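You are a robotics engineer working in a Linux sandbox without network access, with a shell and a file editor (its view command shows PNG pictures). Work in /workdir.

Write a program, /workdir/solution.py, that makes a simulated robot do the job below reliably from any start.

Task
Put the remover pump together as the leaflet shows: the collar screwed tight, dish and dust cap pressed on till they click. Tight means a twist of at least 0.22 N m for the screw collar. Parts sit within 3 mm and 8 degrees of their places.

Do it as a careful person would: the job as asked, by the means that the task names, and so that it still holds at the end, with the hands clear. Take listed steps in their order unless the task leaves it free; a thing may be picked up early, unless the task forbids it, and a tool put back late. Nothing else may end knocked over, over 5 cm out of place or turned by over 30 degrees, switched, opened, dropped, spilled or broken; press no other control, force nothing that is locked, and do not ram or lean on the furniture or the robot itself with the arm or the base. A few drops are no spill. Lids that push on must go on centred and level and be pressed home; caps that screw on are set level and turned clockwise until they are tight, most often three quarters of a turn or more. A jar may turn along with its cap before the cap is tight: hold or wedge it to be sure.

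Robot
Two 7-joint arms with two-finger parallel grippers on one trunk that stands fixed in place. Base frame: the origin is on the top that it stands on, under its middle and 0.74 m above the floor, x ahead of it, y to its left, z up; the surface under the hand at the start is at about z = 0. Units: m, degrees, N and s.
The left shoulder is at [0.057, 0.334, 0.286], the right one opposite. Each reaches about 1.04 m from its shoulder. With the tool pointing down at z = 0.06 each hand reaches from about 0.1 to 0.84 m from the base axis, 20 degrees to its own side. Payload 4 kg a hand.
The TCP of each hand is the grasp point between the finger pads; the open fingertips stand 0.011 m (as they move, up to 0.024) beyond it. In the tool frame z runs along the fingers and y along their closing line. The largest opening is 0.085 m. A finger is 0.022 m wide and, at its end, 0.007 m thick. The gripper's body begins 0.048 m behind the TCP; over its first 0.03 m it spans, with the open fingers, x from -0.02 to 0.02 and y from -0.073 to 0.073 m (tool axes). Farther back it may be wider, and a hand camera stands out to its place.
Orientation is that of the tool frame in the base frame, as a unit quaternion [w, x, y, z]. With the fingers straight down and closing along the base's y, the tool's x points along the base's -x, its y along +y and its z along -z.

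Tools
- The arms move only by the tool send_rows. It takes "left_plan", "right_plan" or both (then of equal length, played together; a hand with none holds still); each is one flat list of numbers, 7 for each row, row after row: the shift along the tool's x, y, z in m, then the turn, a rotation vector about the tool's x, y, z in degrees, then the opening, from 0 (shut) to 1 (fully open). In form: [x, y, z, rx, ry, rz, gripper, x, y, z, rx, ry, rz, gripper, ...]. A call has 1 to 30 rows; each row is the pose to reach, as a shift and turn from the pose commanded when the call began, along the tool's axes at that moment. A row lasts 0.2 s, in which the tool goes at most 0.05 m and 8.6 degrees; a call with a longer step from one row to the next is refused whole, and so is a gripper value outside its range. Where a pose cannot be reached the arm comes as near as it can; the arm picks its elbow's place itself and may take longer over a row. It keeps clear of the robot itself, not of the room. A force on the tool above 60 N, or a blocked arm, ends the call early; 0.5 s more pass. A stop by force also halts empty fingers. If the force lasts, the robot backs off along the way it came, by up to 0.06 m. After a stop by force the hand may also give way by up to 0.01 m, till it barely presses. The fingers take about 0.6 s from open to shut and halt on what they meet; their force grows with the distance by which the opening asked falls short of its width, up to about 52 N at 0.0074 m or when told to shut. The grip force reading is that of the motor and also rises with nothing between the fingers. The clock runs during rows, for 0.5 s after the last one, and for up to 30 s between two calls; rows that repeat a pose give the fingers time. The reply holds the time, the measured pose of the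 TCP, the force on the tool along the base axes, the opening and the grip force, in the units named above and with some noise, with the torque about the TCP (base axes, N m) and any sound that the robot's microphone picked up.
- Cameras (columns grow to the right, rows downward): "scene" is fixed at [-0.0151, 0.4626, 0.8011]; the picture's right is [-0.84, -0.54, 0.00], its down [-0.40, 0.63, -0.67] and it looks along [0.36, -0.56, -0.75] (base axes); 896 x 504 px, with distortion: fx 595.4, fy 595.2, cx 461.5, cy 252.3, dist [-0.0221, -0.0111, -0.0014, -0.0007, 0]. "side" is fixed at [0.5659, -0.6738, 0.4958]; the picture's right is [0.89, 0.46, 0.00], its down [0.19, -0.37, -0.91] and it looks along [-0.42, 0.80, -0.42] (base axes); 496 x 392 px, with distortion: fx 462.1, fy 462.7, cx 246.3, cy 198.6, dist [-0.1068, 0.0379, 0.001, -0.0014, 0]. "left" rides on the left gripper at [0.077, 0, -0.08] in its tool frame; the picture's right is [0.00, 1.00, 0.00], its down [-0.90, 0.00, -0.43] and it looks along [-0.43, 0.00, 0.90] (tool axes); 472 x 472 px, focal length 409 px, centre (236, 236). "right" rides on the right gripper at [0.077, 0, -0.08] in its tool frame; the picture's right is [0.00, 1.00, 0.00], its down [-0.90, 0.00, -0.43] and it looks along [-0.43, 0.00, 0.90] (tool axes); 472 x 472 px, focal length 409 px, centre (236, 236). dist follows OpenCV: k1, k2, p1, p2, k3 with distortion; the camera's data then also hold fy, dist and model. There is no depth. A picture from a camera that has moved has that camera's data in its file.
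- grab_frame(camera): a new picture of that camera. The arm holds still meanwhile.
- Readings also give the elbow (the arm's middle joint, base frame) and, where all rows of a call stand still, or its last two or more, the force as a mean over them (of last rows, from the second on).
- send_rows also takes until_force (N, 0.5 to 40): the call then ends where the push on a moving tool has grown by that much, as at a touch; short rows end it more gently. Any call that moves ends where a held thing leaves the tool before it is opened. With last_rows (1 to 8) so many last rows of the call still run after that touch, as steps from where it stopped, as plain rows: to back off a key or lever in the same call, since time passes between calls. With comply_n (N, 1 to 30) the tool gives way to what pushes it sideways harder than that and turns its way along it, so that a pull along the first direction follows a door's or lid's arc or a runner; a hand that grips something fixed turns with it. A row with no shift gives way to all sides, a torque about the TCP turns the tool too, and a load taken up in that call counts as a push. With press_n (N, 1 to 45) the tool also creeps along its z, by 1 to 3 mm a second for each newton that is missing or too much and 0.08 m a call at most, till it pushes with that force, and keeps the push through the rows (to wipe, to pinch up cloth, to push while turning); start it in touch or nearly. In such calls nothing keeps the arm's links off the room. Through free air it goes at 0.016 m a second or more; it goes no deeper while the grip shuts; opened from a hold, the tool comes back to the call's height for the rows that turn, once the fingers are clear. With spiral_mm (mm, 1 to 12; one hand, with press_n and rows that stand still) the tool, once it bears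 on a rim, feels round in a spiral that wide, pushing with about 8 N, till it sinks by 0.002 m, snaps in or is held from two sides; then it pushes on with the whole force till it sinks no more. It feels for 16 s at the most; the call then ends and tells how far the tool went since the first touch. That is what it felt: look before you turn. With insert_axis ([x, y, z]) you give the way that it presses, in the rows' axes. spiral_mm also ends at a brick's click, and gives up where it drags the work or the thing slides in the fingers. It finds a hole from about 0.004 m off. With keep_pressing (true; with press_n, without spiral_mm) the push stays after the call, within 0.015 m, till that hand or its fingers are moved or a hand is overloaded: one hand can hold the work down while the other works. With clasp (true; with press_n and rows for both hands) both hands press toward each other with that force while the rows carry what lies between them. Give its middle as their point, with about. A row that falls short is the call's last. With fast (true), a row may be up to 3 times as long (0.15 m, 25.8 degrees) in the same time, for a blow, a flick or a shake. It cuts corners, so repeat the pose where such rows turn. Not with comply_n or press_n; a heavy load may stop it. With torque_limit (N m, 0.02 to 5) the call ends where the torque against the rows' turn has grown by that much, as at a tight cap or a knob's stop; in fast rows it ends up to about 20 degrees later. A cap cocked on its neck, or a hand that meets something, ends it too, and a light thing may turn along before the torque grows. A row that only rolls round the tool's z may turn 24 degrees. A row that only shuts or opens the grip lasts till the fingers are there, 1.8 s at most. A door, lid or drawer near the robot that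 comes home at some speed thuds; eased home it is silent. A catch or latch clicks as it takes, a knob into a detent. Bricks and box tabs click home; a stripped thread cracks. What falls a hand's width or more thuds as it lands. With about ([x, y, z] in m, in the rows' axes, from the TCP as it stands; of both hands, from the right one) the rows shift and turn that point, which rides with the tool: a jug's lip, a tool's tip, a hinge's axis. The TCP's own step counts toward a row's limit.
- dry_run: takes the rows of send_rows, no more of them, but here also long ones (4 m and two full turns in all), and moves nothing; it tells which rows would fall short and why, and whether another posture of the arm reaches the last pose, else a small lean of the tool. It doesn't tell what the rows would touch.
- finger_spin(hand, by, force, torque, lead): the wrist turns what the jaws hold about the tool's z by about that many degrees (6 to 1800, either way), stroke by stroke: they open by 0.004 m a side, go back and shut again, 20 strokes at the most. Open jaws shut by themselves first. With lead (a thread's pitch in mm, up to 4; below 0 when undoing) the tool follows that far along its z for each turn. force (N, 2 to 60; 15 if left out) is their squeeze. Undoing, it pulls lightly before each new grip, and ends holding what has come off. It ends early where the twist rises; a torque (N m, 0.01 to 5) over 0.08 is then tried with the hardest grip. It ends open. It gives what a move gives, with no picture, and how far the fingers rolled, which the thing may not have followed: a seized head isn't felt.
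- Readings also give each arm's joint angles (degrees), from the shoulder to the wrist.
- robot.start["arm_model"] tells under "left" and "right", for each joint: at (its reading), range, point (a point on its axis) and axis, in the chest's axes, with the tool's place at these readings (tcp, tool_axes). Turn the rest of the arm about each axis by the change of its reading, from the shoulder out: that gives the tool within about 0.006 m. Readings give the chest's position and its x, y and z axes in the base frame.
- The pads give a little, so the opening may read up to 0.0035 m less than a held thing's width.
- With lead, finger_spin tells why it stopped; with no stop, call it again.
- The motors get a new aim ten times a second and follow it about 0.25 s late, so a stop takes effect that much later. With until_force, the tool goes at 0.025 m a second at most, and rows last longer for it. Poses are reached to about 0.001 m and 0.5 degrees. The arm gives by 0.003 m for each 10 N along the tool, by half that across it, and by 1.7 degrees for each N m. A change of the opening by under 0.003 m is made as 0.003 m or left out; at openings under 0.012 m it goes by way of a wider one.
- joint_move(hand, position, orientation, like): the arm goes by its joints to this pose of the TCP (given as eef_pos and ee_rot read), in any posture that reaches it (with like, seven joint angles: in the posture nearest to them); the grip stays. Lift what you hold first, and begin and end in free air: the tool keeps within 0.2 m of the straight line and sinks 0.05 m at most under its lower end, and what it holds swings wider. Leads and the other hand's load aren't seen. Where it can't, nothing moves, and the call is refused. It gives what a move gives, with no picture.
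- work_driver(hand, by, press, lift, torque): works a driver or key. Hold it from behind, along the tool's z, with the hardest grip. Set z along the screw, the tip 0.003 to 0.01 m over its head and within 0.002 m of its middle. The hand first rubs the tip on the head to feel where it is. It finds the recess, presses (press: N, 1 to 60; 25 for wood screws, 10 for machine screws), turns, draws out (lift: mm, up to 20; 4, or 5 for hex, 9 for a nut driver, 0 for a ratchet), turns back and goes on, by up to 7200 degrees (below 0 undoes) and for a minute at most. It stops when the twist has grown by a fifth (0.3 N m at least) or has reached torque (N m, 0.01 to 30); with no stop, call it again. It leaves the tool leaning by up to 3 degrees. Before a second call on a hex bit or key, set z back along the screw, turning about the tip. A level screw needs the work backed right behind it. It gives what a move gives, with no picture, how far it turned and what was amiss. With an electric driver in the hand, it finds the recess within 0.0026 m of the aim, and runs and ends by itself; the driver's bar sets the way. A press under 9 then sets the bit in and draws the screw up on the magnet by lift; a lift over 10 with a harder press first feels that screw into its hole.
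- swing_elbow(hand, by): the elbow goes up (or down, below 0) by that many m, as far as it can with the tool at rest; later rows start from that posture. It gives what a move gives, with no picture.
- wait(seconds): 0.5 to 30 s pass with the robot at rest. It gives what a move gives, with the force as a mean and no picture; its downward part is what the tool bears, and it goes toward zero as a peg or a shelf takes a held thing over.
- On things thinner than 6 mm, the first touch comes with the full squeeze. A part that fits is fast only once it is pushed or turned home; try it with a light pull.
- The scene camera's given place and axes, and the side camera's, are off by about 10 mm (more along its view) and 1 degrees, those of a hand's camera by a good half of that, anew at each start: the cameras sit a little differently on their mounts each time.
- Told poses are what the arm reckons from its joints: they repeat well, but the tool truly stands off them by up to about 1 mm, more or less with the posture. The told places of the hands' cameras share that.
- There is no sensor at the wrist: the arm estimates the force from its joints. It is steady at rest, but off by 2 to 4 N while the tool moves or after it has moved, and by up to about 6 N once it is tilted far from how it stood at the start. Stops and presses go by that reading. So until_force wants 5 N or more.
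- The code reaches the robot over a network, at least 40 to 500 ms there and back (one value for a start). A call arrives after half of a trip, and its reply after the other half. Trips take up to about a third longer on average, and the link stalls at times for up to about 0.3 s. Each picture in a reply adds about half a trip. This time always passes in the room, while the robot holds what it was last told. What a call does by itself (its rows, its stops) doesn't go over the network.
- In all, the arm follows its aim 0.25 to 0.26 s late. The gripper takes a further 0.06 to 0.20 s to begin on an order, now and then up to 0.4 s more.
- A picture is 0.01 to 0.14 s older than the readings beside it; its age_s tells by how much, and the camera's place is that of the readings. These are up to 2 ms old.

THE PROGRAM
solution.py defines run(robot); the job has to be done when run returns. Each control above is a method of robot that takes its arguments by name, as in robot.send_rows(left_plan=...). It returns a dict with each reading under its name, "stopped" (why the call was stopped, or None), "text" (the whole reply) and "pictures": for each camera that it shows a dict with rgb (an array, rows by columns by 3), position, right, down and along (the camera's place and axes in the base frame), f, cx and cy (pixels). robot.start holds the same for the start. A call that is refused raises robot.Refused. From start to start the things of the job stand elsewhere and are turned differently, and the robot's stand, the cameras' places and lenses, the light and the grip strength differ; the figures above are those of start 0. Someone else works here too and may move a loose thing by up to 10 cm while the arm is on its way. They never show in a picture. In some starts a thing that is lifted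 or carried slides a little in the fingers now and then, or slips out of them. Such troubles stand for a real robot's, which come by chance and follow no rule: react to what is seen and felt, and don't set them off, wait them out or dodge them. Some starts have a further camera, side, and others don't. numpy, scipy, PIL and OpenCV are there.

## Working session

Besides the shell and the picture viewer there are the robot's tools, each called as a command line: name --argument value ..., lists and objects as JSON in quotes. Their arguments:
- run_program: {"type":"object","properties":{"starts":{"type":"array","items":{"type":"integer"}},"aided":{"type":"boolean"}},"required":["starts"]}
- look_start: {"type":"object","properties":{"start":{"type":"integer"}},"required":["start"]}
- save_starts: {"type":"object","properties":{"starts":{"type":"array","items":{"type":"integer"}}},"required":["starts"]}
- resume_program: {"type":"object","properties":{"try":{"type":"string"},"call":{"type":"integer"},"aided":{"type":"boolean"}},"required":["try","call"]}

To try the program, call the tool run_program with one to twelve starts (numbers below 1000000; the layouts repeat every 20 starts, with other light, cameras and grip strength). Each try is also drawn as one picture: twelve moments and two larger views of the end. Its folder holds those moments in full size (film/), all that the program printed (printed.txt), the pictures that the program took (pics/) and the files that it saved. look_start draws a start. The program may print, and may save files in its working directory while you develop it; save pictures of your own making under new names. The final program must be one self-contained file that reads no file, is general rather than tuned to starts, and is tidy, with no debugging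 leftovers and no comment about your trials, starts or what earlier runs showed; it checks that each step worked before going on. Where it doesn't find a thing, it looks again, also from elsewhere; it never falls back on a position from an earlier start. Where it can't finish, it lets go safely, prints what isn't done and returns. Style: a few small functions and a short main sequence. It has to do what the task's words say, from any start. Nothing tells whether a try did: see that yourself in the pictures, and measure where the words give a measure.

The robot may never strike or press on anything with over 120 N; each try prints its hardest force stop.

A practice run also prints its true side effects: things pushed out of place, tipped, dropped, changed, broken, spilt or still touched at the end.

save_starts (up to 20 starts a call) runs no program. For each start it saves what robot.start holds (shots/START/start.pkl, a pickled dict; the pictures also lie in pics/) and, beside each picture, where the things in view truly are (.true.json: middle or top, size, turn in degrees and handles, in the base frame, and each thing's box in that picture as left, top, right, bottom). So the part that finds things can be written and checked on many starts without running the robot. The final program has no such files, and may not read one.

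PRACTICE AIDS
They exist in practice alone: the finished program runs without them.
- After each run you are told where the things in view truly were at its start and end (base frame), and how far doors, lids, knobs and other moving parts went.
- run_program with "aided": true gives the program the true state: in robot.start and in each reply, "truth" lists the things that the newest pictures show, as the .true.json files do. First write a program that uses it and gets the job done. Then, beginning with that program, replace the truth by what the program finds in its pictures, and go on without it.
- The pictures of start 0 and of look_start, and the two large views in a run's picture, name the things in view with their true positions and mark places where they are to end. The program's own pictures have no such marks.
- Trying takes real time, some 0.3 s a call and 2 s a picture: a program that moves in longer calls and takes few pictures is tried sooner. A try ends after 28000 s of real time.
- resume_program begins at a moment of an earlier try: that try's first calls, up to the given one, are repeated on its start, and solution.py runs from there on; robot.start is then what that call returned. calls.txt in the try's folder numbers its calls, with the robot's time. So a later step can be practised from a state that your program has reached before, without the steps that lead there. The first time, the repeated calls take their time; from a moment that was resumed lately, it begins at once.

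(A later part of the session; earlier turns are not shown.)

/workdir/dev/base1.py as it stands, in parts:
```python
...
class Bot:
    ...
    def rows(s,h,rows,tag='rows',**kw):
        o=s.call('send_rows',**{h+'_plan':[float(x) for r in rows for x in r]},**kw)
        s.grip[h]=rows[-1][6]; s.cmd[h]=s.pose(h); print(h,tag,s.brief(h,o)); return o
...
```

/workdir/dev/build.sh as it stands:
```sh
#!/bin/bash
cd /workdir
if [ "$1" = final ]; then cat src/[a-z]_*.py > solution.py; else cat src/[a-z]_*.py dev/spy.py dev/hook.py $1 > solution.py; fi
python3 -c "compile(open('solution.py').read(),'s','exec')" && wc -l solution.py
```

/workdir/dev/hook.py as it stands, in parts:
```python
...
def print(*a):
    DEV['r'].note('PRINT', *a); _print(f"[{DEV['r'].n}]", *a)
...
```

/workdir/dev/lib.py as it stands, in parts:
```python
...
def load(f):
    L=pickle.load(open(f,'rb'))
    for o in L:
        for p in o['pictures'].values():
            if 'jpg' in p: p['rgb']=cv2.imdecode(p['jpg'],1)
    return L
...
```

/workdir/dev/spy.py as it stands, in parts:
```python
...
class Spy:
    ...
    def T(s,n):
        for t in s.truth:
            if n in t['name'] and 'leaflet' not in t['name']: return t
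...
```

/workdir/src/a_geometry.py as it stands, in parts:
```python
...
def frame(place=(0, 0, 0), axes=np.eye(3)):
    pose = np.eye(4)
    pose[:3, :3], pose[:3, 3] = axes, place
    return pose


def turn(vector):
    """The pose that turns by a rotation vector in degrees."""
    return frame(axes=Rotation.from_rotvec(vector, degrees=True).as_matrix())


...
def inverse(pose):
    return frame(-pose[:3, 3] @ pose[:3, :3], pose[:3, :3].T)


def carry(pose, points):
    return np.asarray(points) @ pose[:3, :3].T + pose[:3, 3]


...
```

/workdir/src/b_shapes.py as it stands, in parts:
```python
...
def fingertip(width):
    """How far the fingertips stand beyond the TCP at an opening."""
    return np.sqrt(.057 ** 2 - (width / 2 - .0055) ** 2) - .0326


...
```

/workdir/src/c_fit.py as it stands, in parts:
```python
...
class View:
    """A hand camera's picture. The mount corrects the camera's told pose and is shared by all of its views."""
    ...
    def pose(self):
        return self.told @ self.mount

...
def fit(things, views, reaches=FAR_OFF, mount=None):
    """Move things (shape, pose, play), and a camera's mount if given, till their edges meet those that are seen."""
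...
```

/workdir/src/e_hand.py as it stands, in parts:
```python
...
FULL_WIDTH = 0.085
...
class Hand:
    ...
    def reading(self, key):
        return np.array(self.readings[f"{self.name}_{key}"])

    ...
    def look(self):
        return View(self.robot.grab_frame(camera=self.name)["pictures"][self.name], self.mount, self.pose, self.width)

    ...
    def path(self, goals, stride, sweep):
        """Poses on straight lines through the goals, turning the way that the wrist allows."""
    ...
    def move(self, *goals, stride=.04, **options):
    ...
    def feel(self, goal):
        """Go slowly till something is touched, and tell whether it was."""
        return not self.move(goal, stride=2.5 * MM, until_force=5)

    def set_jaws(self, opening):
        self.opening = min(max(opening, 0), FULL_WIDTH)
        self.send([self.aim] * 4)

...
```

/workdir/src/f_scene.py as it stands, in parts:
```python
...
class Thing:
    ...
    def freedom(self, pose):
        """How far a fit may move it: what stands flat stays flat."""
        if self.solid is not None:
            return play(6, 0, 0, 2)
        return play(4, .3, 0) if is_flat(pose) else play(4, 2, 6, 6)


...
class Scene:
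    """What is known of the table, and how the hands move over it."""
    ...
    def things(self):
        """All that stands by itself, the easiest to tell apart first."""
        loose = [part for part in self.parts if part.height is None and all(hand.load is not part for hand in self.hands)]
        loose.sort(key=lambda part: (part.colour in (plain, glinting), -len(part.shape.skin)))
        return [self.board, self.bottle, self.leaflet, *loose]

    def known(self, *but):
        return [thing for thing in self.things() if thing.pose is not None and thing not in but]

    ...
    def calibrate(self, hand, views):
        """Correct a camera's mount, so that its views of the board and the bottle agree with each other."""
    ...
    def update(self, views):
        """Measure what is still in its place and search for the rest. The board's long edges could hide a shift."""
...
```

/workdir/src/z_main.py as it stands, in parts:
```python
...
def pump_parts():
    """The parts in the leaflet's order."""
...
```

resume_program --try "051_start352" --call 44 --aided true

```text
start 352: the program ran to its end; ended at 121 s after 10 calls; force stops 0; side effects: rp seal is still touched; picture: runs/052_start352/film.png
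truly, at the start (base frame, m): neck seal middle [0.246, 0.009, 0.02], turned -96.0 degrees; pump barrel middle [0.377, -0.006, 0.016], turned 106.0 degrees; coil spring middle [0.291, 0.054, 0.024], turned 152.0 degrees; pump plunger middle [0.261, 0.16, 0.016], turned -170.0 degrees; screw collar middle [0.325, -0.166, 0.025], turned 83.0 degrees; pump dish middle [0.242, -0.06, 0.018], turned -167.0 degrees; dust cap middle [0.385, -0.21, 0.02], turned -15.0 degrees; remover pump leaflet middle [0.545, -0.123, 0.133], turned -96.0 degrees; pump bottle middle [0.316, -0.089, 0.051], turned -96.0 degrees; wrapping paper pack middle [0.612, 0.31, 0.016], turned -93.0 degrees; small work board middle [0.276, -0.085, 0.037], turned -96.0 degrees; ribbon reel middle [0.533, -0.436, 0.015], turned -6.0 degrees
truly, at the end (base frame, m): neck seal middle [0.316, -0.085, 0.102], turned -96.0 degrees; pump barrel middle [0.377, -0.007, 0.016], turned 105.0 degrees; coil spring middle [0.291, 0.054, 0.024], turned 152.0 degrees; pump plunger middle [0.261, 0.16, 0.016], turned -170.0 degrees; screw collar middle [0.325, -0.166, 0.025], turned 83.0 degrees; pump dish middle [0.242, -0.06, 0.018], turned -167.0 degrees; dust cap middle [0.385, -0.21, 0.02], turned -15.0 degrees; pump bottle middle [0.316, -0.087, 0.06], turned -97.0 degrees; small work board middle [0.276, -0.085, 0.037], turned -96.0 degrees; remover pump leaflet middle [0.545, -0.123, 0.133], turned -96.0 degrees; purple shorts middle [0.322, 0.462, 0.038], its own corners (two of the hem, then the upper outer ends) [[0.306, 0.418, 0.005], [0.437, 0.413, 0.005], [0.447, 0.516, 0.01], [0.303, 0.558, 0.006]], the middle of its top edge [0.4, 0.474, 0.005], 18% lying open; washing tub middle [0.343, 0.466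, 0.043], turned -6.0 degrees; ribbon reel middle [0.533, -0.436, 0.015], turned -6.0 degrees
landed [ 315.2 -102.3  115.4] tipz 91.0 [ 0.8 -0.6  0. ] w 9.5 22.4 [('seal', ([0.1, -13.5, 23.3], 92.0, 0)), ('bottle', ([0.3, -13.9, 64.3], 51.0, 0))]
opened [ 315.4 -102.4  116.4] tipz 92.1 [ 0.9 -1.5  1.3] w 18.0 0.1 [('seal', ([-0.3, -17.6, 23.3], 93.0, 2)), ('bottle', ([0.0, -15.9, 65.3], 51.0, 2))]
up4 [ 315.3 -102.5  119.3] tipz 95.0 [ 0.9  0.1 -1.5] w 18.0 0.0 [('seal', ([-0.3, -17.7, 23.2], 96.0, 2)), ('bottle', ([0.1, -17.0, 65.2], 54.0, 1))]
up10 [ 315.3 -102.7  125.3] tipz 101.0 [ 0.9 -0.3 -1.4] w 18.0 0.1 [('seal', ([0.7, -17.9, 23.2], 102.0, 2)), ('bottle', ([-0.1, -16.1, 65.2], 60.0, 2))]
```

View /workdir/runs/051_start351/film.png

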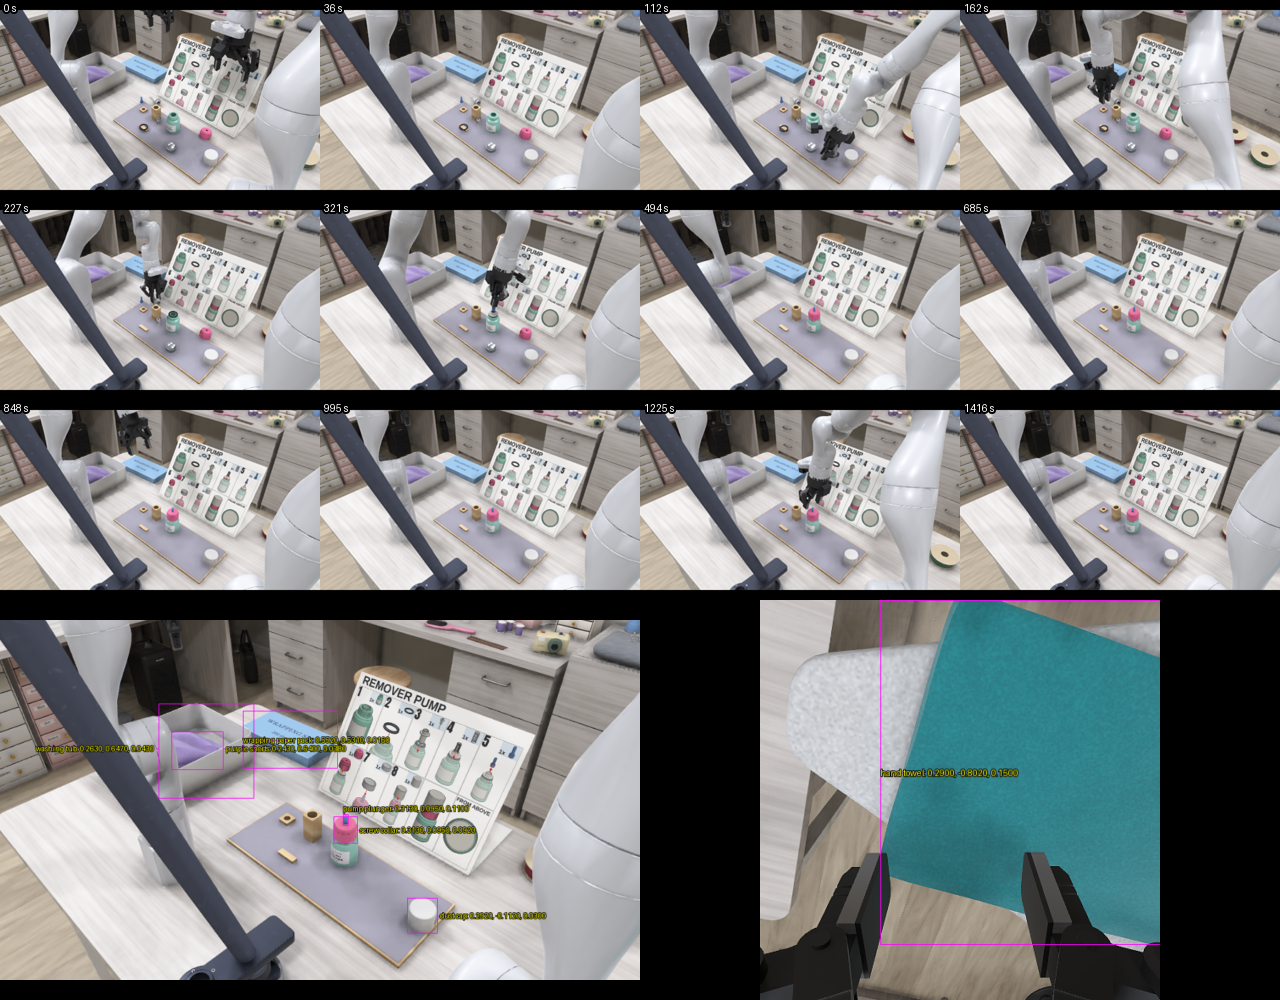

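```bash
cd /workdir && python3 - <<'EOF'
import json,glob,os
d='runs/051_start351/'
calls=[l.split() for l in open(d+'calls.txt')]
g=[c for c in calls if c[-1]=='grab_frame']
ps=sorted([p for p in glob.glob(d+'pics/*.json') if not os.path.basename(p).startswith('000')], key=lambda p:int(os.path.basename(p).split('_')[0]))
print(len(g),len(ps))
for c,p in zip(g,ps):
    if 250<int(c[0])<420:
        j=json.load(open(p)); print(c[0],c[1],os.path.basename(p)[:-5],[round(x*1e3) for x in j['position']],end=' | ')
EOF
cat dev/pp.py
```

```text
220 220
260 474.6 299_left [332, 22, 243] | 262 475.9 301_left [318, 80, 243] | 265 478.9 304_left [232, -47, 246] | 267 483.2 306_left [232, -47, 161] | 278 504.4 321_left [367, 305, 369] | 280 506.2 323_left [398, 176, 368] | 282 508.6 325_left [359, 47, 368] | 289 528.5 333_right [369, -305, 368] | 291 530.2 335_right [400, -173, 369] | 293 532.0 337_right [359, -44, 370] | 296 540.0 340_right [349, 330, 259] | 304 555.4 349_left [310, 385, 369] | 306 557.3 351_left [338, 256, 370] | 308 559.7 353_left [299, 127, 368] | 312 568.6 357_right [309, -384, 369] | 314 570.3 359_right [340, -253, 369] | 316 572.1 361_right [300, -124, 369] | 319 580.0 364_right [313, 166, 365] | 321 584.3 367_right [312, 164, 285] | 328 599.4 374_left [308, 336, 368] | 330 601.9 376_left [338, 208, 368] | 332 603.7 378_left [298, 77, 368] | 336 612.9 382_right [309, -332, 370] | 338 614.6 384_right [339, -204, 369] | 340 616.3 387_right [300, -73, 369] | 344 628.6 391_left [389, 117, 363] | 349 640.0 396_left [267, 286, 368] | 351 641.9 398_left [297, 156, 368] | 353 644.3 400_left [258, 28, 368] | 356 652.8 404_right [270, -285, 370] | 358 654.5 406_right [300, -153, 370] | 360 656.1 408_right [259, -23, 370] | 368 677.4 416_left [368, 307, 369] | 370 679.8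 418_left [400, 177, 368] | 372 681.5 420_left [358, 46, 368] | 376 691.0 425_right [369, -304, 367] | 378 692.7 427_right [400, -173, 369] | 380 694.5 429_right [359, -44, 370] | 391 718.8 440_left [308, 385, 368] | 393 720.5 442_left [338, 255, 368] | 395 722.2 445_left [298, 126, 369] | 399 731.3 449_right [310, -383, 370] | 401 733.2 451_right [339, -253, 370] | 403 735.0 453_right [300, -123, 370] | 408 748.4 458_left [400, 97, 246] | 410 752.9 460_left [350, 98, 179] | 419 772.6 470_left [309, 335, 368] | import sys,glob,cv2,numpy as np
d,cols,sc=sys.argv[1],int(sys.argv[2]),float(sys.argv[3]); ims=[]
for f in sorted(glob.glob(d+'/pics/*_[lr]*.png')):
    n=int(f.split('/')[-1][:3].strip('_')) if False else int(f.split('/')[-1].split('_')[0])
    if len(sys.argv)>4 and not any(int(s.split('-')[0])<=n<=int(s.split('-')[-1]) for s in sys.argv[4:]): continue
    im=cv2.resize(cv2.imread(f),None,fx=sc,fy=sc,interpolation=cv2.INTER_AREA); cv2.putText(im,f.split('/')[-1][:6],(3,14),0,.5,(0,0,255)); ims.append((n,im))
ims=[i for n,i in sorted(ims,key=lambda t:t[0])]
h,w=ims[0].shape[:2]; M=np.zeros((-(-len(ims)//cols)*h,cols*w,3),np.uint8)
for k,i in enumerate(ims): M[k//cols*h:k//cols*h+h,k%cols*w:k%cols*w+w]=i
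cv2.imwrite('/workdir/v/a.png',M)
```

```bash
cd /workdir && sed -n 263,279p runs/051_start351/calls.txt | tr '\n' '|'; cat > dev/x351.py <<'EOF'

def _run(robot):
    r = robot; scene = Scene(robot, pump_parts()); h = scene.hands[0]; scene.hand = h
    builtins.print([l for l in r.start['text'].split('\n') if not l.startswith(('right','chest'))])
    for k in range(8):
        o = r.grab_frame(camera='scene'); t = r.T('dish')
        builtins.print(o.get('time'), t and (t['centre'], t['tilt']))
EOF
dev/build.sh dev/x351.py; grep -h -B3 "PRINT.*slipped" runs/0[2-4]*/trace.txt | grep -E "PRINT|left the tool|^##" | cut -c1-150 | grep -E "PRINT|left the" | sed -E 's/F=.*M=\[[^]]*\]//' | head -60
```

```text
263 477.0 s dry_run|264 478.8 s send_rows|265 478.9 s grab_frame|266 483.1 s send_rows|267 483.2 s grab_frame|268 485.8 s send_rows|269 487.5 s send_rows|270 489.5 s send_rows|271 494.2 s send_rows|272 495.0 s send_rows|273 496.2 s send_rows|274 497.6 s send_rows|275 499.4 s send_rows|276 502.4 s send_rows|277 504.2 s send_rows|278 504.4 s grab_frame|279 506.1 s send_rows|1457 solution.py
## PRINT seal: a part slipped out of the fingers
## PRINT Trouble with the spring: it slipped out of the fingers
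38 r t=98.3 p=[356.7 -0.4 125.5]  w=6.5/0.0  ['stopped in row 8 (right hand): the held thing left the tool; the co
## PRINT Trouble with the seal: it slipped out of the fingers
## PRINT Trouble with the seal: it slipped out of the fingers
## PRINT Trouble with the barrel: it slipped out of the fingers
38 r t=92.7 p=[283.4 150.8 144.3]  w=6.0/0.0  ['stopped in row 3 (right hand): the held thing left the tool; the c
## PRINT Trouble with the seal: it slipped out of the fingers
## PRINT LAY FAILED collar 180 it slipped out of the fingers
## PRINT trouble dish 180 it slipped out of the fingers
## PRINT Trouble with the seal: it slipped out of the fingers
```

resume_program --try "051_start351" --call 272 --aided true

```text
start 351: the program ran to its end; ended at 497 s after 8 calls; force stops 0; side effects: rp dish is still touched; picture: runs/053_start351/film.png
truly, at the start (base frame, m): neck seal middle [0.233, 0.181, 0.02], turned -88.0 degrees; pump barrel middle [0.398, 0.291, 0.011], turned -15.0 degrees; coil spring middle [0.297, 0.16, 0.024], turned -119.0 degrees; pump plunger middle [0.344, 0.319, 0.026], turned -100.0 degrees; screw collar middle [0.382, -0.023, 0.021], turned 134.0 degrees; pump dish middle [0.234, 0.027, 0.018], turned 82.0 degrees; dust cap middle [0.292, -0.112, 0.03], turned -119.0 degrees; pump bottle middle [0.316, 0.093, 0.051], turned -88.0 degrees; remover pump leaflet middle [0.546, 0.101, 0.133], turned -88.0 degrees; small work board middle [0.276, 0.092, 0.037], turned -88.0 degrees; ribbon reel middle [0.581, -0.218, 0.015], turned 2.0 degrees; wrapping paper pack middle [0.552, 0.531, 0.016], turned -85.0 degrees
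truly, at the end (base frame, m): neck seal middle [0.321, 0.093, 0.09], turned -90.0 degrees; pump barrel middle [0.319, 0.093, 0.06], turned 40.0 degrees; coil spring middle [0.32, 0.093, 0.08], turned -120.0 degrees; pump plunger middle [0.319, 0.093, 0.11], turned -107.0 degrees; screw collar middle [0.32, 0.093, 0.092], turned 118.0 degrees; pump dish middle [0.3, 0.621, 0.35], turned 149.0 degrees; dust cap middle [0.292, -0.112, 0.03], turned -119.0 degrees; hand towel middle [0.29, -0.802, 0.15], its own corners [[0.171, -1.023, 0.142], [0.18, -1.022, 0.148], [0.184, -1.025, 0.154], [0.176, -1.006, 0.16]], 26% lying open; purple shorts middle [0.243, 0.64, 0.038], its own corners (two of the hem, then the upper outer ends) [[0.233, 0.594, 0.005], [0.364, 0.608, 0.005], [0.358, 0.712, 0.01], [0.21, 0.733, 0.006]], the middle of its top edge [0.318, 0.663, 0.005], 18% lying open; washing tub middle [0.263, 0.647, 0.043], turned 2.0 degrees; wrapping paper pack middle [0.552, 0.531, 0.016], turned -85.0 degrees
['time: 495.0', 'left_eef_pos: [0.299, 0.621, 0.37]', 'left_ee_rot: [-0.001, 0.985, -0.172, 0.001]', 'left_force: [-0.1, 1.1, -1.5]', 'left_moment: [-0.11, 0.06, 0.17]', 'left_grip_width: 0.0385', 'left_grip_force: 37.9', 'left_joint angles: [98.0, -9.1, 146.5, 86.5, 5.0, 85.8, 68.3]', 'left_elbow: [0.0862, 0.39, 0.7019]', "left joints allow a turn about the tool's z of: [110.0, -240.0]"]
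None ([0.301, 0.62, 0.35], 0)
None ([0.3, 0.621, 0.35], 0)
None ([0.3, 0.621, 0.35], 0)
None ([0.3, 0.621, 0.35], 0)
None ([0.3, 0.621, 0.35], 0)
None ([0.3, 0.621, 0.35], 0)
None ([0.3, 0.621, 0.35], 0)
None ([0.3, 0.621, 0.35], 0)
```

```bash
cd /workdir && python3 - <<'EOF'
import re,glob,numpy as np
n=0;rows=[];mx=[]
for f in sorted(glob.glob('runs/0[3-4]*/trace.txt')):
    if 'The pump is assembled' not in open(f).read(): continue
    n+=1; L=open(f).read().split('\n'); last={}; pend=None; m=0; m2=99
    for l in L:
        g=re.match(r'(\d+) ([lr]) t=\S+ p=\[(.*?)\].* w=([\d.]+)/([\d.]+).*q=\[(.*?)\]',l)
        if g:
            p=[float(x) for x in g[3].split()]; q=[int(x) for x in g[6].split()]; last[g[2]]=q; m=max(m,abs(q[0])); m2=min(m2,q[1])
            if abs(p[1])>600 and float(g[5])>3: print('parked with load',f[5:17],g[1],q)
        elif l.startswith('## best best_grasp'):
            h=l.split()[4][0]; pend=(h,last.get(h))
        elif l.startswith(('## best line_up','## best hold_out')) and pend:
            rows.append((pend[1][0],pend[1][1],last[pend[0]][0],last[pend[0]][1],pend[0]=='l')); pend=None
    mx.append((m,m2))
R=np.array(rows); print(n,len(R)); print(sorted(mx))
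for lo in range(-120,130,20):
    s=R[(R[:,0]>=lo)&(R[:,0]<lo+20)]
    if len(s): print(lo,len(s),'left',s[:,4].sum(),'after: j1',s[:,2].min(),int(np.median(s[:,2])),s[:,2].max(),'j2 min',s[:,3].min())
import pickle
a=pickle.load(open(glob.glob('shots/*/start.pkl')[0],'rb'))['arm_model']['left']
print([j['range'] for j in a['joints']] if 'joints' in a else a.keys())
EOF
python3 - <<'EOF'
import json,glob,os,cv2,numpy as np
d='/workdir/runs/051_start351/'
calls=[l.split() for l in open(d+'calls.txt')]
g=[c for c in calls if c[-1]=='grab_frame']
ps=sorted([p for p in glob.glob(d+'pics/*.json') if not os.path.basename(p).startswith('000')], key=lambda p:int(os.path.basename(p).split('_')[0]))
ims=[]
for c,p in zip(g,ps):
    j=json.load(open(p))
    if int(c[0])>275 and j['along'][2]>-.98:
        im=cv2.resize(cv2.imread(p[:-4]+'png'),(200,200),interpolation=cv2.INTER_AREA); cv2.putText(im,c[0]+os.path.basename(p)[3:5],(3,14),0,.5,(0,0,255)); ims.append(im)
cols=7;M=np.zeros((-(-len(ims)//cols)*200,cols*200,3),np.uint8)
for k,i in enumerate(ims): M[k//cols*200:k//cols*200+200,k%cols*200:k%cols*200+200]=i
cv2.imwrite('/workdir/v/a.png',M)
EOF
```

```text
parked with load 031_start101 108 [-55, 9, -5, 90, 0, 80, 69]
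parked with load 031_start113 109 [-39, 9, 12, 90, -2, 80, 73]
parked with load 031_start93/ 133 [-39, 8, 12, 90, -1, 80, 72]
parked with load 033_start213 74 [-23, 9, 32, 91, -5, 80, 76]
parked with load 033_start213 96 [-18, 10, 38, 91, -6, 80, 77]
parked with load 033_start213 119 [-13, 10, 45, 92, -7, 80, 79]
parked with load 033_start213 330 [-56, 9, -7, 90, 1, 80, 69]
parked with load 033_start214 125 [-51, 9, -1, 90, 0, 80, 70]
parked with load 033_start216 252 [-73, 11, -28, 89, 5, 80, 65]
parked with load 033_start217 192 [69, -23, 97, 92, 23, 84, 46]
parked with load 033_start217 193 [69, -22, 96, 87, 22, 90, 47]
parked with load 033_start217 194 [73, -21, 97, 71, 21, 104, 49]
parked with load 033_start217 195 [100, -14, 139, 50, 10, 117, 64]
parked with load 033_start217 196 [94, -10, 141, 91, 6, 80, 66]
parked with load 033_start217 256 [-98, 49, -108, 88, 48, 105, 17]
parked with load 033_start217 257 [-99, 43, -105, 84, 43, 105, 22]
parked with load 033_start217 258 [-49, 8, 0, 90, 0, 80, 70]
parked with load 033_start217 259 [-50, 9, 0, 90, 0, 80, 71]
parked with load 033_start233 73 [-26, 9, 28, 91, -4, 80, 75]
parked with load 033_start253 106 [-39, 8, 13, 90, -1, 80, 72]
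parked with load 036_start220 40 [-25, 9, 31, 91, -5, 80, 76]
parked with load 036_start220 96 [-4, 12, 57, 91, -10, 82, 83]
parked with load 036_start220 97 [-4, 11, 57, 86, -9, 87, 82]
parked with load 036_start220 98 [-47, 9, 4, 90, 0, 80, 71]
parked with load 036_start220 99 [-47, 8, 4, 90, 0, 80, 71]
parked with load 036_start220 128 [-36, 9, 17, 90, -2, 80, 74]
parked with load 036_start220 179 [-102, 39, -97, 89, 39, 95, 28]
parked with load 036_start220 180 [-102, 37, -97, 83, 37, 99, 30]
parked with load 036_start220 181 [-51, 9, 0, 90, 0, 80, 70]
parked with load 036_start220 182 [-51, 9, 0, 90, 0, 80, 70]
parked with load 036_start220 300 [-99, 46, -105, 88, 45, 102, 20]
parked with load 036_start220 301 [-100, 42, -103, 83, 42, 103, 24]
parked with load 036_start220 302 [-51, 9, -1, 90, 0, 80, 70]
parked with load 036_start220 303 [-52, 8, -1, 90, 0, 80, 70]
parked with load 036_start220 364 [-38, 9, 14, 90, -2, 80, 73]
parked with load 036_start223 40 [-44, 8, 8, 90, -1, 80, 72]
parked with load 036_start223 95 [-33, 9, 20, 91, -3, 80, 74]
parked with load 036_start223 125 [-58, 9, -9, 90, 1, 80, 69]
parked with load 036_start223 176 [-49, 9, 1, 90, 0, 80, 70]
parked with load 036_start223 292 [-102, 29, -83, 88, 28, 88, 40]
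parked with load 036_start223 293 [-102, 27, -83, 83, 27, 92, 41]
parked with load 036_start223 294 [-50, 9, 0, 90, 0, 80, 71]
parked with load 036_start223 295 [-50, 8, 0, 90, 0, 80, 70]
parked with load 036_start223 400 [-41, 8, 11, 90, -1, 80, 72]
parked with load 036_start224 40 [-28, 9, 27, 91, -4, 80, 75]
parked with load 036_start224 96 [-25, 9, 29, 91, -4, 80, 76]
parked with load 036_start224 126 [-26, 9, 28, 91, -4, 80, 75]
parked with load 036_start224 160 [-37, 8, 15, 91, -2, 80, 73]
parked with load 036_start224 188 [-35, 9, 18, 90, -2, 81, 73]
parked with load 036_start224 276 [70, -27, 92, 91, 27, 87, 41]
parked with load 036_start224 277 [69, -26, 91, 87, 26, 91, 43]
parked with load 036_start224 278 [74, -24, 92, 71, 25, 105, 45]
parked with load 036_start224 279 [103, -14, 141, 50, 10, 117, 64]
parked with load 036_start224 280 [94, -10, 141, 91, 6, 80, 66]
parked with load 036_start224 378 [-22, 9, 33, 91, -5, 80, 76]
parked with load 036_start224 416 [-79, 12, -36, 89, 7, 80, 62]
parked with load 036_start227 40 [-18, 9, 38, 91, -6, 80, 78]
parked with load 036_start227 97 [1, 14, 66, 91, -13, 82, 86]
parked with load 036_start227 98 [0, 13, 66, 86, -12, 87, 86]
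parked with load 036_start227 99 [-48, 9, 2, 90, 0, 80, 70]
parked with load 036_start227 100 [-48, 8, 2, 90, 0, 80, 70]
parked with load 036_start227 129 [-26, 9, 28, 91, -4, 80, 75]
parked with load 036_start227 160 [-43, 8, 8, 90, -1, 80, 71]
parked with load 036_start227 297 [-38, 9, 15, 90, -2, 80, 73]
parked with load 049_start333 75 [-27, 9, 28, 91, -4, 80, 76]
parked with load 049_start333 97 [-35, 9, 17, 90, -2, 80, 73]
parked with load 049_start333 182 [-39, 9, 13, 90, -2, 80, 73]
33 71
[(95, -1), (96, -20), (96, -18), (98, -64), (100, -63), (100, -42), (100, -41), (100, -9), (101, -62), (101, -46), (101, -43), (101, -26), (101, -9), (102, -18), (102, -5), (103, -18), (103, -11), (104, -31), (104, -9), (105, -32), (107, -38), (107, -28), (113, -43), (116, -32), (117, -49), (118, -65), (118, -20), (120, -22), (121, -21), (122, -29), (130, -39), (132, -41), (175, -52)]
-80 1 left 1 after: j1 44 44 44 j2 min 54
-60 12 left 5 after: j1 -39 42 55 j2 min 9
-40 8 left 7 after: j1 8 35 59 j2 min 28
-20 5 left 5 after: j1 0 17 59 j2 min 29
0 3 left 0 after: j1 -11 -1 14 j2 min 49
20 18 left 7 after: j1 2 56 65 j2 min 32
40 8 left 1 after: j1 10 26 50 j2 min 33
60 8 left 7 after: j1 59 80 89 j2 min 33
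80 8 left 5 after: j1 63 84 99 j2 min 31
dict_keys(['at', 'range', 'point', 'axis', 'slides', 'tcp', 'tool_axes'])
```

View /workdir/v/a.png

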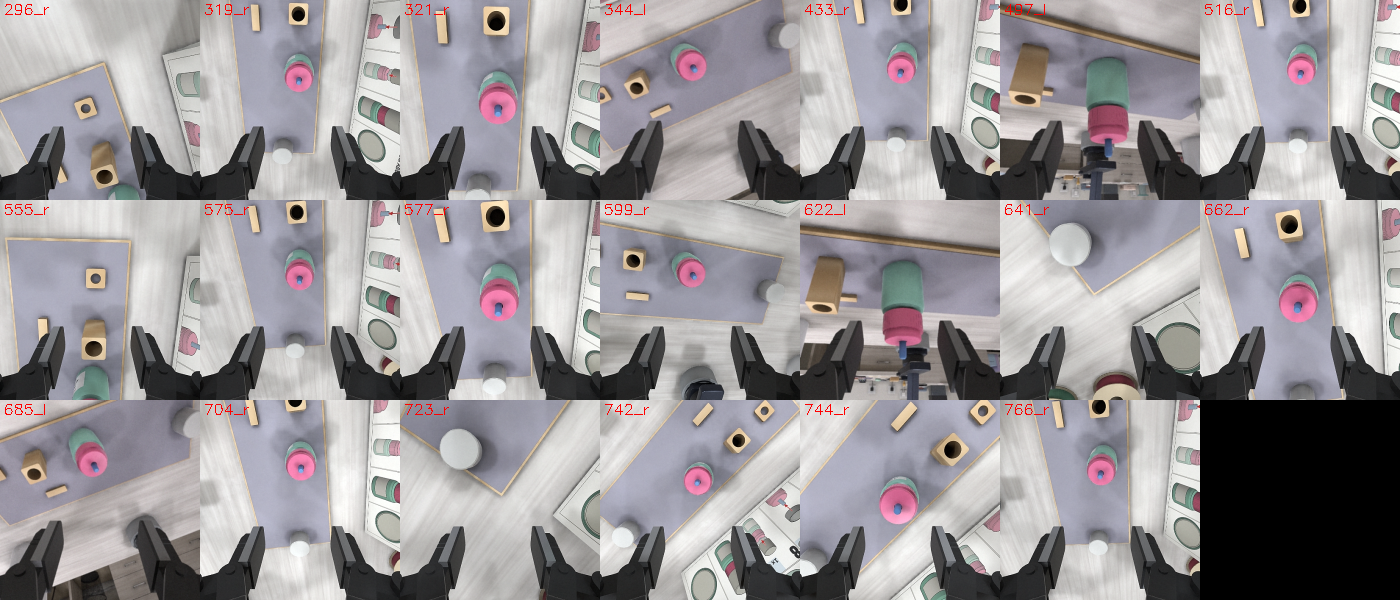

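```bash
cd /workdir && ls dev | tr '\n' ' '; echo; python3 - <<'EOF'
import re,glob,pickle
a=pickle.load(open(glob.glob('shots/*/start.pkl')[0],'rb'))['arm_model']['left']; print(a['range'])
for f in sorted(glob.glob('runs/0[2-5]*/trace.txt')):
    out=[]
    for l in open(f):
        g=re.match(r'## (search|measure) (\w+) (?:\S+s )?\[(.*?)\] tilt (\S+).* agr (\S+)(.*)',l)
        if g and 75<float(g[3].split(',')[2])<150 and g[2] not in('bottle',): out.append(f'{g[1][0]}:{g[2]} z{g[3].split(",")[2]} t{g[4]} a{g[5]}')
    if out: print(f[5:17],len(out),out[:4])
EOF
sed -n 1,40p dev/ov.py | head -5; ls dev/*load* dev/*off* dev/*rep* 2>/dev/null
```

```text
M0_left.npy M0_right.npy ba.py base0.py base1.py build.sh cal.pkl cy.py cy2.py cy3.sh e1.py e2.py e3.py e4.py ed.py gr.py hook.py lib.py m0_left.npy m0_right.npy mont.py ov.py pics.py pp.py rect.py s1.py sc21.pkl sc23.pkl sc26.pkl sc27.pkl sc28.pkl sc29.pkl sc30.pkl sc33.pkl sc36.pkl sc37.pkl spy.py st.py t t1.py t10.py t11.py t12.py t13.py t14.py t15.py t16.py t17.py t2.py t3.py t4.py t5.py t6.py t7.py t8.py t9.py tr.sh x0.py x1.py x10.py x11.py x12.py x13.py x14.py x15.py x16.py x17.py x18.py x2.py x3.py x351.py x352.py x4.py x5.py x6.py x7.py x8.py x9.py 
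[[-175.0, 175.0], [-126.0, 126.0], [-175.0, 175.0], [2.0, 145.0], [-175.0, 175.0], [-117.0, 117.0], [-175.0, 175.0]]
024_start22/ 2 ['m:barrel z 142.7 t43.4 a0.65', 'm:barrel z 142.7 t43.2 a0.66']
024_start7/t 2 ['m:barrel z 137.9 t34.3 a0.64', 'm:barrel z 137.2 t34.2 a0.66']
025_start41/ 2 ['m:barrel z 139.0 t35.2 a0.57', 'm:barrel z 138.4 t35.1 a0.57']
025_start46/ 2 ['m:barrel z 149.5 t50.3 a0.57', 'm:barrel z 149.5 t50.5 a0.54']
025_start49/ 2 ['m:barrel z 138.7 t35.6 a0.60', 'm:barrel z 138.9 t35.5 a0.60']
025_start50/ 2 ['m:barrel z 147.7 t48.7 a0.57', 'm:barrel z 148.3 t49.0 a0.57']
025_start56/ 2 ['m:barrel z 139.6 t35.0 a0.64', 'm:barrel z 139.4 t34.9 a0.59']
025_start57/ 2 ['m:barrel z 142.0 t37.2 a0.66', 'm:barrel z 142.9 t37.5 a0.60']
026_start46/ 2 ['m:barrel z 148.1 t49.8 a0.58', 'm:barrel z 148.4 t49.9 a0.53']
026_start57/ 2 ['m:barrel z 141.8 t36.4 a0.67', 'm:barrel z 142.3 t36.6 a0.62']
026_start61/ 5 ['m:barrel z 138.3 t35.0 a0.62', 'm:barrel z 138.0 t34.7 a0.60', 'm:collar z 77.8 t0.2 a0.72', 'm:collar z 77.8 t0.2 a0.68']
026_start65/ 2 ['m:barrel z 149.1 t49.2 a0.64', 'm:barrel z 149.2 t49.2 a0.64']
026_start72/ 2 ['m:barrel z 147.9 t49.2 a0.66', 'm:barrel z 148.0 t49.3 a0.59']
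026_start74/ 2 ['m:barrel z 148.0 t50.0 a0.62', 'm:barrel z 147.7 t49.7 a0.57']
026_start75/ 2 ['m:barrel z 148.1 t48.6 a0.61', 'm:barrel z 148.2 t48.6 a0.55']
027_start61/ 2 ['m:barrel z 138.9 t34.9 a0.63', 'm:barrel z 138.3 t34.9 a0.59']
027_start65/ 1 ['m:barrel z 149.8 t49.3 a0.57']
027_start80/ 2 ['m:barrel z 139.8 t35.6 a0.62', 'm:barrel z 139.4 t35.6 a0.61']
027_start82/ 2 ['m:barrel z 140.6 t37.2 a0.63', 'm:barrel z 141.0 t37.3 a0.59']
027_start87/ 2 ['m:barrel z 138.3 t35.6 a0.63', 'm:barrel z 137.5 t35.4 a0.59']
027_start91/ 2 ['m:barrel z 148.5 t49.4 a0.64', 'm:barrel z 148.1 t49.2 a0.58']
027_start99/ 2 ['m:barrel z 148.9 t49.9 a0.58', 'm:barrel z 149.4 t50.2 a0.58']
031_start101 2 ['m:barrel z 140.2 t38.4 a0.62', 'm:barrel z 140.5 t38.6 a0.60']
031_start102 2 ['m:barrel z 136.1 t29.9 a0.64', 'm:barrel z 136.9 t29.8 a0.64']
031_start109 2 ['m:barrel z 137.8 t35.5 a0.65', 'm:barrel z 137.5 t35.5 a0.64']
031_start86/ 2 ['m:barrel z 148.7 t47.4 a0.61', 'm:barrel z 149.8 t47.7 a0.53']
031_start97/ 2 ['m:barrel z 143.0 t43.3 a0.67', 'm:barrel z 143.3 t43.4 a0.59']
033_start210 2 ['m:barrel z 147.4 t48.7 a0.62', 'm:barrel z 147.6 t49.0 a0.61']
033_start211 2 ['m:barrel z 149.2 t48.1 a0.63', 'm:barrel z 149.0 t48.1 a0.55']
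033_start212 2 ['m:barrel z 148.8 t49.7 a0.67', 'm:barrel z 149.0 t50.1 a0.57']
033_start214 2 ['m:barrel z 149.1 t49.4 a0.61', 'm:barrel z 149.1 t49.6 a0.56']
033_start215 2 ['m:barrel z 149.6 t49.9 a0.58', 'm:barrel z 149.6 t50.0 a0.59']
033_start217 2 ['m:barrel z 143.4 t43.3 a0.66', 'm:barrel z 143.8 t43.1 a0.56']
033_start219 2 ['m:barrel z 149.9 t50.3 a0.62', 'm:barrel z 149.8 t50.4 a0.57']
036_start220 2 ['m:barrel z 138.8 t35.1 a0.64', 'm:barrel z 138.9 t35.0 a0.61']
036_start227 2 ['m:barrel z 139.2 t35.4 a0.59', 'm:barrel z 139.0 t35.2 a0.60']
038_start317 8 ['m:seal z 89.0 t0.0 a0.67', 'm:seal z 89.0 t0.0 a0.58', 'm:seal z 89.0 t0.0 a0.65', 'm:seal z 89.0 t0.0 a0.58']
043_start316 21 ['m:seal z 90.0 t0.0 a0.80', 'm:seal z 90.0 t0.0 a0.74', 's:seal z 91.3 t3 a0.84', 'm:seal z 91.2 t0.5 a0.78']
043_start317 15 ['s:seal z 93.3 t14 a0.73', 'm:seal z 93.3 t12.8 a0.73', 'm:seal z 92.6 t12.6 a0.66', 's:seal z 90.3 t10 a0.75']
049_start330 2 ['m:barrel z 149.6 t49.5 a0.55', 'm:barrel z 149.9 t49.7 a0.56']
049_start332 2 ['m:barrel z 149.9 t50.0 a0.63', 'm:barrel z 149.1 t49.5 a0.60']
049_start335 2 ['m:barrel z 149.5 t49.4 a0.54', 'm:barrel z 149.5 t49.5 a0.48']
049_start337 2 ['m:barrel z 136.1 t31.8 a0.67', 'm:barrel z 138.5 t31.3 a0.69']
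049_start339 2 ['m:barrel z 148.9 t49.6 a0.66', 'm:barrel z 149.5 t49.9 a0.62']
import sys,glob,cv2,numpy as np
d,cols,sc=sys.argv[1],int(sys.argv[2]),float(sys.argv[3]); ims=[]
for f in sorted(glob.glob(d+'/o*.jpg')):
    n=int(f.split('/')[-1][1:4])
    if len(sys.argv)>4 and not any(int(s.split('-')[0])<=n<=int(s.split('-')[-1]) for s in sys.argv[4:]): continue
```

```bash
cd /workdir && cat > dev/x352.py <<'EOF'

def _run(robot):
    r = robot; scene = Scene(robot, pump_parts()); h = scene.hands[1]; scene.hand = h
    def st(tag):
        h.look()
        builtins.print(tag, 'tipz %.1f'%((h.pose[2,3]-fingertip(h.width))*1e3), h.reading('force'), 'w %.1f'%(h.width*1e3), [(n, r.T(n) and (np.round(carry(inverse(h.pose), r.T(n)['centre'])*1e3).astype(int).tolist(), np.round(np.array(r.T(n)['centre'])*1e3).astype(int).tolist(), r.T(n)['tilt'])) for n in ('seal','bottle')])
    h.opening = .007
    h.set_jaws(h.width+.008); down = h.aim; st('opened')
    h.move(frame(Z*.007)@down, stride=.002); st('up7')
    tip = frame(Z * fingertip(h.width))
    for axis in (Y*12, -Y*12, X*15, Y*20, -Y*20):
        if r.T('bottle')['centre'][2] < .053: break
        h.feel(down)
        h.move(down @ tip @ turn(axis) @ inverse(tip), stride=.001); st(f'lean {axis}')
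        h.move(down, stride=.001)
        h.move(frame(Z*.007)@down, stride=.002); st('up7')
EOF
dev/build.sh dev/x352.py
```

```text
1466 solution.py
```

resume_program --try "051_start352" --call 44 --aided true

```text
start 352: the program ran to its end; ended at 127 s after 10 calls; force stops 0; side effects: none; picture: runs/054_start352/film.png
truly, at the start (base frame, m): neck seal middle [0.246, 0.009, 0.02], turned -96.0 degrees; pump barrel middle [0.377, -0.006, 0.016], turned 106.0 degrees; coil spring middle [0.291, 0.054, 0.024], turned 152.0 degrees; pump plunger middle [0.261, 0.16, 0.016], turned -170.0 degrees; screw collar middle [0.325, -0.166, 0.025], turned 83.0 degrees; pump dish middle [0.242, -0.06, 0.018], turned -167.0 degrees; dust cap middle [0.385, -0.21, 0.02], turned -15.0 degrees; remover pump leaflet middle [0.545, -0.123, 0.133], turned -96.0 degrees; pump bottle middle [0.316, -0.089, 0.051], turned -96.0 degrees; wrapping paper pack middle [0.612, 0.31, 0.016], turned -93.0 degrees; small work board middle [0.276, -0.085, 0.037], turned -96.0 degrees; ribbon reel middle [0.533, -0.436, 0.015], turned -6.0 degrees
truly, at the end (base frame, m): neck seal middle [0.316, -0.09, 0.092], turned -101.0 degrees; pump barrel middle [0.377, -0.007, 0.016], turned 105.0 degrees; coil spring middle [0.291, 0.054, 0.024], turned 152.0 degrees; pump plunger middle [0.261, 0.16, 0.016], turned -170.0 degrees; screw collar middle [0.325, -0.166, 0.025], turned 83.0 degrees; pump dish middle [0.242, -0.06, 0.018], turned -167.0 degrees; dust cap middle [0.385, -0.21, 0.02], turned -15.0 degrees; pump bottle middle [0.315, -0.09, 0.051], turned -100.0 degrees; small work board middle [0.276, -0.085, 0.037], turned -96.0 degrees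; remover pump leaflet middle [0.545, -0.123, 0.133], turned -96.0 degrees; purple shorts middle [0.322, 0.462, 0.038], its own corners (two of the hem, then the upper outer ends) [[0.306, 0.418, 0.005], [0.437, 0.413, 0.005], [0.447, 0.516, 0.01], [0.303, 0.558, 0.006]], the middle of its top edge [0.4, 0.474, 0.005], 18% lying open; washing tub middle [0.343, 0.466, 0.043], turned -6.0 degrees; ribbon reel middle [0.533, -0.436, 0.015], turned -6.0 degrees
opened tipz 91.9 [ 0.2 -1.1  1.4] w 16.8 [('seal', ([0, -16, 23], [316, -86, 93], 2)), ('bottle', ([0, -15, 65], [316, -88, 51], 2))]
up7 tipz 98.3 [-0.1 -0.6 -2.1] w 17.3 [('seal', ([0, -18, 23], [316, -85, 99], 2)), ('bottle', ([0, -16, 65], [316, -87, 57], 2))]
lean [ 0. 12.  0.] tipz 90.2 [ 0.  -0.6 -0.7] w 17.3 [('seal', ([1, -12, 23], [316, -90, 92], 2)), ('bottle', ([-8, -12, 63], [315, -90, 51], 0))]
up7 tipz 98.8 [-0.1 -0.4 -0.4] w 17.3 [('seal', ([0, -13, 31], [316, -90, 92], 2)), ('bottle', ([-1, -13, 72], [315, -90, 51], 0))]
```

```bash
cd /workdir && sed -n '360,367p;380,390p' runs/051_start351/calls.txt | awk '{printf "%s %s %s|",$1,$2,substr($4,1,4)}'; echo; sed -n '446,482p' runs/051_start351/calls.txt | awk '{printf "%s %s %s|",$1,$2,substr($4,1,4)}'; echo
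cat > dev/offcal.py <<'EOF'
import json,glob,os,sys,pickle
from PIL import Image
exec(''.join(open(f).read() for f in sorted(glob.glob('/workdir/src/[a-z]_*.py'))))
class FakeRobot:
    start={f'{h}_{k}':v for h in ('left','right') for k,v in dict(eef_pos=[0,0,0],ee_rot=[1,0,0,0]).items()}
def load(run):
    d=f'/workdir/runs/{run}/'; scene=Scene(FakeRobot,pump_parts())
    g=[int(l.split()[0]) for l in open(d+'calls.txt') if 'grab_frame' in l]
    ps=sorted([p for p in glob.glob(d+'pics/*.json') if not os.path.basename(p).startswith('000') and 'true' not in p], key=lambda p:int(os.path.basename(p).split('_')[0]))
    a=np.radians(25.5); CAM=frame([.077,0,-.08],np.array([[0,1,0],[-np.cos(a),0,-np.sin(a)],[-np.sin(a),0,np.cos(a)]]).T)
    files=dict(zip(g,ps))
    def view(n,width=FULL_WIDTH):
        p=files[n]; j=json.load(open(p)); j['rgb']=np.array(Image.open(p[:-4]+'png').convert('RGB')); h=scene.hands['right' in p]
        return View(j,h.mount,frame(j['position'],np.c_[j['right'],j['down'],j['along']])@inverse(CAM),width)
    seen={}
    for h,ns in zip(scene.hands,(g[:5],g[5:10])):
        seen[h]=[view(n) for n in ns]; scene.calibrate(h,seen[h])
    scene.update(sum(seen.values(),[]))
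    for h in scene.hands: fit([(t.shape,t.pose,t.freedom(t.pose)) for t in scene.known()],seen[h],mount=h.mount)
    return scene,view,g
if __name__=='__main__':
    scene,view,g=load(sys.argv[1])
    state={t.name:np.round(t.pose,7).tolist() for t in scene.known()}; state.update({h.name:np.round(h.mount,7).tolist() for h in scene.hands})
    print('\nSTATE =',state)
    print('''
def restore(robot):
    scene = Scene(robot, pump_parts())
    for t in scene.things(): t.pose = np.array(STATE[t.name]) if t.name in STATE else None
    for h in scene.hands: h.mount[:], h.calibrated, h.opening = STATE[h.name], True, min(h.width, FULL_WIDTH)
    return scene
''')
EOF
python3 dev/offcal.py 051_start352 > dev/state352.py & python3 dev/offcal.py 051_start351 > dev/state351.py; wait; wc -c dev/state35*.py
cat > dev/x351.py <<'EOF'

def _run(robot):
    r = robot
    builtins.print([l for l in r.start['text'].split('\n') if not l.startswith(('chest',)) and 'moment' not in l and 'grip' not in l and 'allow' not in l])
    r.grab_frame(camera='scene')
EOF
dev/build.sh dev/x351.py
```

```text
360 656.1 grab|361 663.0 send|362 663.1 dry_|363 664.8 send|364 664.9 dry_|365 669.6 send|366 674.2 send|367 677.2 send|380 694.5 grab|381 700.5 send|382 700.6 dry_|383 701.5 send|384 701.7 dry_|385 706.3 send|386 711.7 send|387 713.5 send|388 714.8 join|389 715.7 send|390 718.7 send|
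446 822.7 send|447 822.8 grab|448 825.1 send|449 825.3 grab|450 832.0 send|451 832.2 dry_|452 833.1 send|453 833.3 dry_|454 838.7 send|455 839.8 send|456 845.2 send|457 848.3 send|458 848.5 grab|459 850.0 send|460 850.2 grab|461 851.7 send|462 851.9 grab|463 856.2 send|464 860.0 send|465 862.0 send|466 862.1 grab|467 863.7 send|468 863.8 grab|469 865.5 send|470 865.6 grab|471 872.3 send|472 872.4 dry_|473 874.1 send|474 874.2 dry_|475 878.9 send|476 883.6 send|477 885.4 send|478 887.0 join|479 887.9 send|480 890.9 send|481 891.1 grab|482 892.8 send|
1989 dev/state351.py
2012 dev/state352.py
4001 total
1455 solution.py
```

resume_program --try "051_start351" --call 385

```text
start 351: the program crashed; ended at 704 s after 1 calls; force stops 0; side effects: rp plunger is still touched; picture: runs/055_start351/film.png
truly, at the start (base frame, m): neck seal middle [0.233, 0.181, 0.02], turned -88.0 degrees; pump barrel middle [0.398, 0.291, 0.011], turned -15.0 degrees; coil spring middle [0.297, 0.16, 0.024], turned -119.0 degrees; pump plunger middle [0.344, 0.319, 0.026], turned -100.0 degrees; screw collar middle [0.382, -0.023, 0.021], turned 134.0 degrees; pump dish middle [0.234, 0.027, 0.018], turned 82.0 degrees; dust cap middle [0.292, -0.112, 0.03], turned -119.0 degrees; pump bottle middle [0.316, 0.093, 0.051], turned -88.0 degrees; remover pump leaflet middle [0.546, 0.101, 0.133], turned -88.0 degrees; small work board middle [0.276, 0.092, 0.037], turned -88.0 degrees; ribbon reel middle [0.581, -0.218, 0.015], turned 2.0 degrees; wrapping paper pack middle [0.552, 0.531, 0.016], turned -85.0 degrees
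truly, at the end (base frame, m): pump plunger middle [0.32, 0.095, 0.11], turned -106.0 degrees; screw collar middle [0.32, 0.094, 0.092], turned 118.0 degrees; pump dish middle [0.426, 0.221, 0.008], turned 55.0 degrees; dust cap middle [0.292, -0.112, 0.03], turned -119.0 degrees; pump bottle middle [0.32, 0.093, 0.051], turned -97.0 degrees; small work board middle [0.277, 0.092, 0.037], turned -88.0 degrees; remover pump leaflet middle [0.546, 0.101, 0.133], turned -88.0 degrees; purple shorts middle [0.243, 0.64, 0.038], its own corners (two of the hem, then the upper outer ends) [[0.233, 0.594, 0.005], [0.364, 0.608, 0.005], [0.358, 0.712, 0.01], [0.21, 0.733, 0.006]], the middle of its top edge [0.318, 0.663, 0.005], 18% lying open; washing tub middle [0.263, 0.647, 0.043], turned 2.0 degrees; wrapping paper pack middle [0.552, 0.531, 0.016], turned -85.0 degrees; ribbon reel middle [0.581, -0.218, 0.015], turned 2.0 degrees
['time: 703.6', 'left_eef_pos: [0.3004, 0.6187, 0.3405]', 'left_ee_rot: [-0.001, 0.985, -0.174, 0.001]', 'left_force: [-0.9, 1.7, -1.8]', 'left_joint angles: [-56.9, 9.2, -7.7, 90.3, 1.2, 80.5, 69.1]', 'left_elbow: [0.0922, 0.389, 0.7009]', 'right_eef_pos: [0.3282, 0.0985, 0.1492]', 'right_ee_rot: [0.0, 0.924, 0.382, 0.005]', 'right_force: [-3.4, -4.1, 23.4]', 'right_joint angles: [40.5, 38.5, -29.2, 87.6, 21.2, 59.0, -30.4]', 'right_elbow: [0.261, -0.166, 0.617]']
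Traceback (most recent call last):
  File "solution.py", line 1450, in run
    r.save(); pickle.dump(dict(fits=DEV['fits'], mounts={h.name: h.mount for h in DEV['scene'].hands}), open('fits.pkl', 'wb'))
                                                                                  ~~~^^^^^^^^^
KeyError: 'scene'
```

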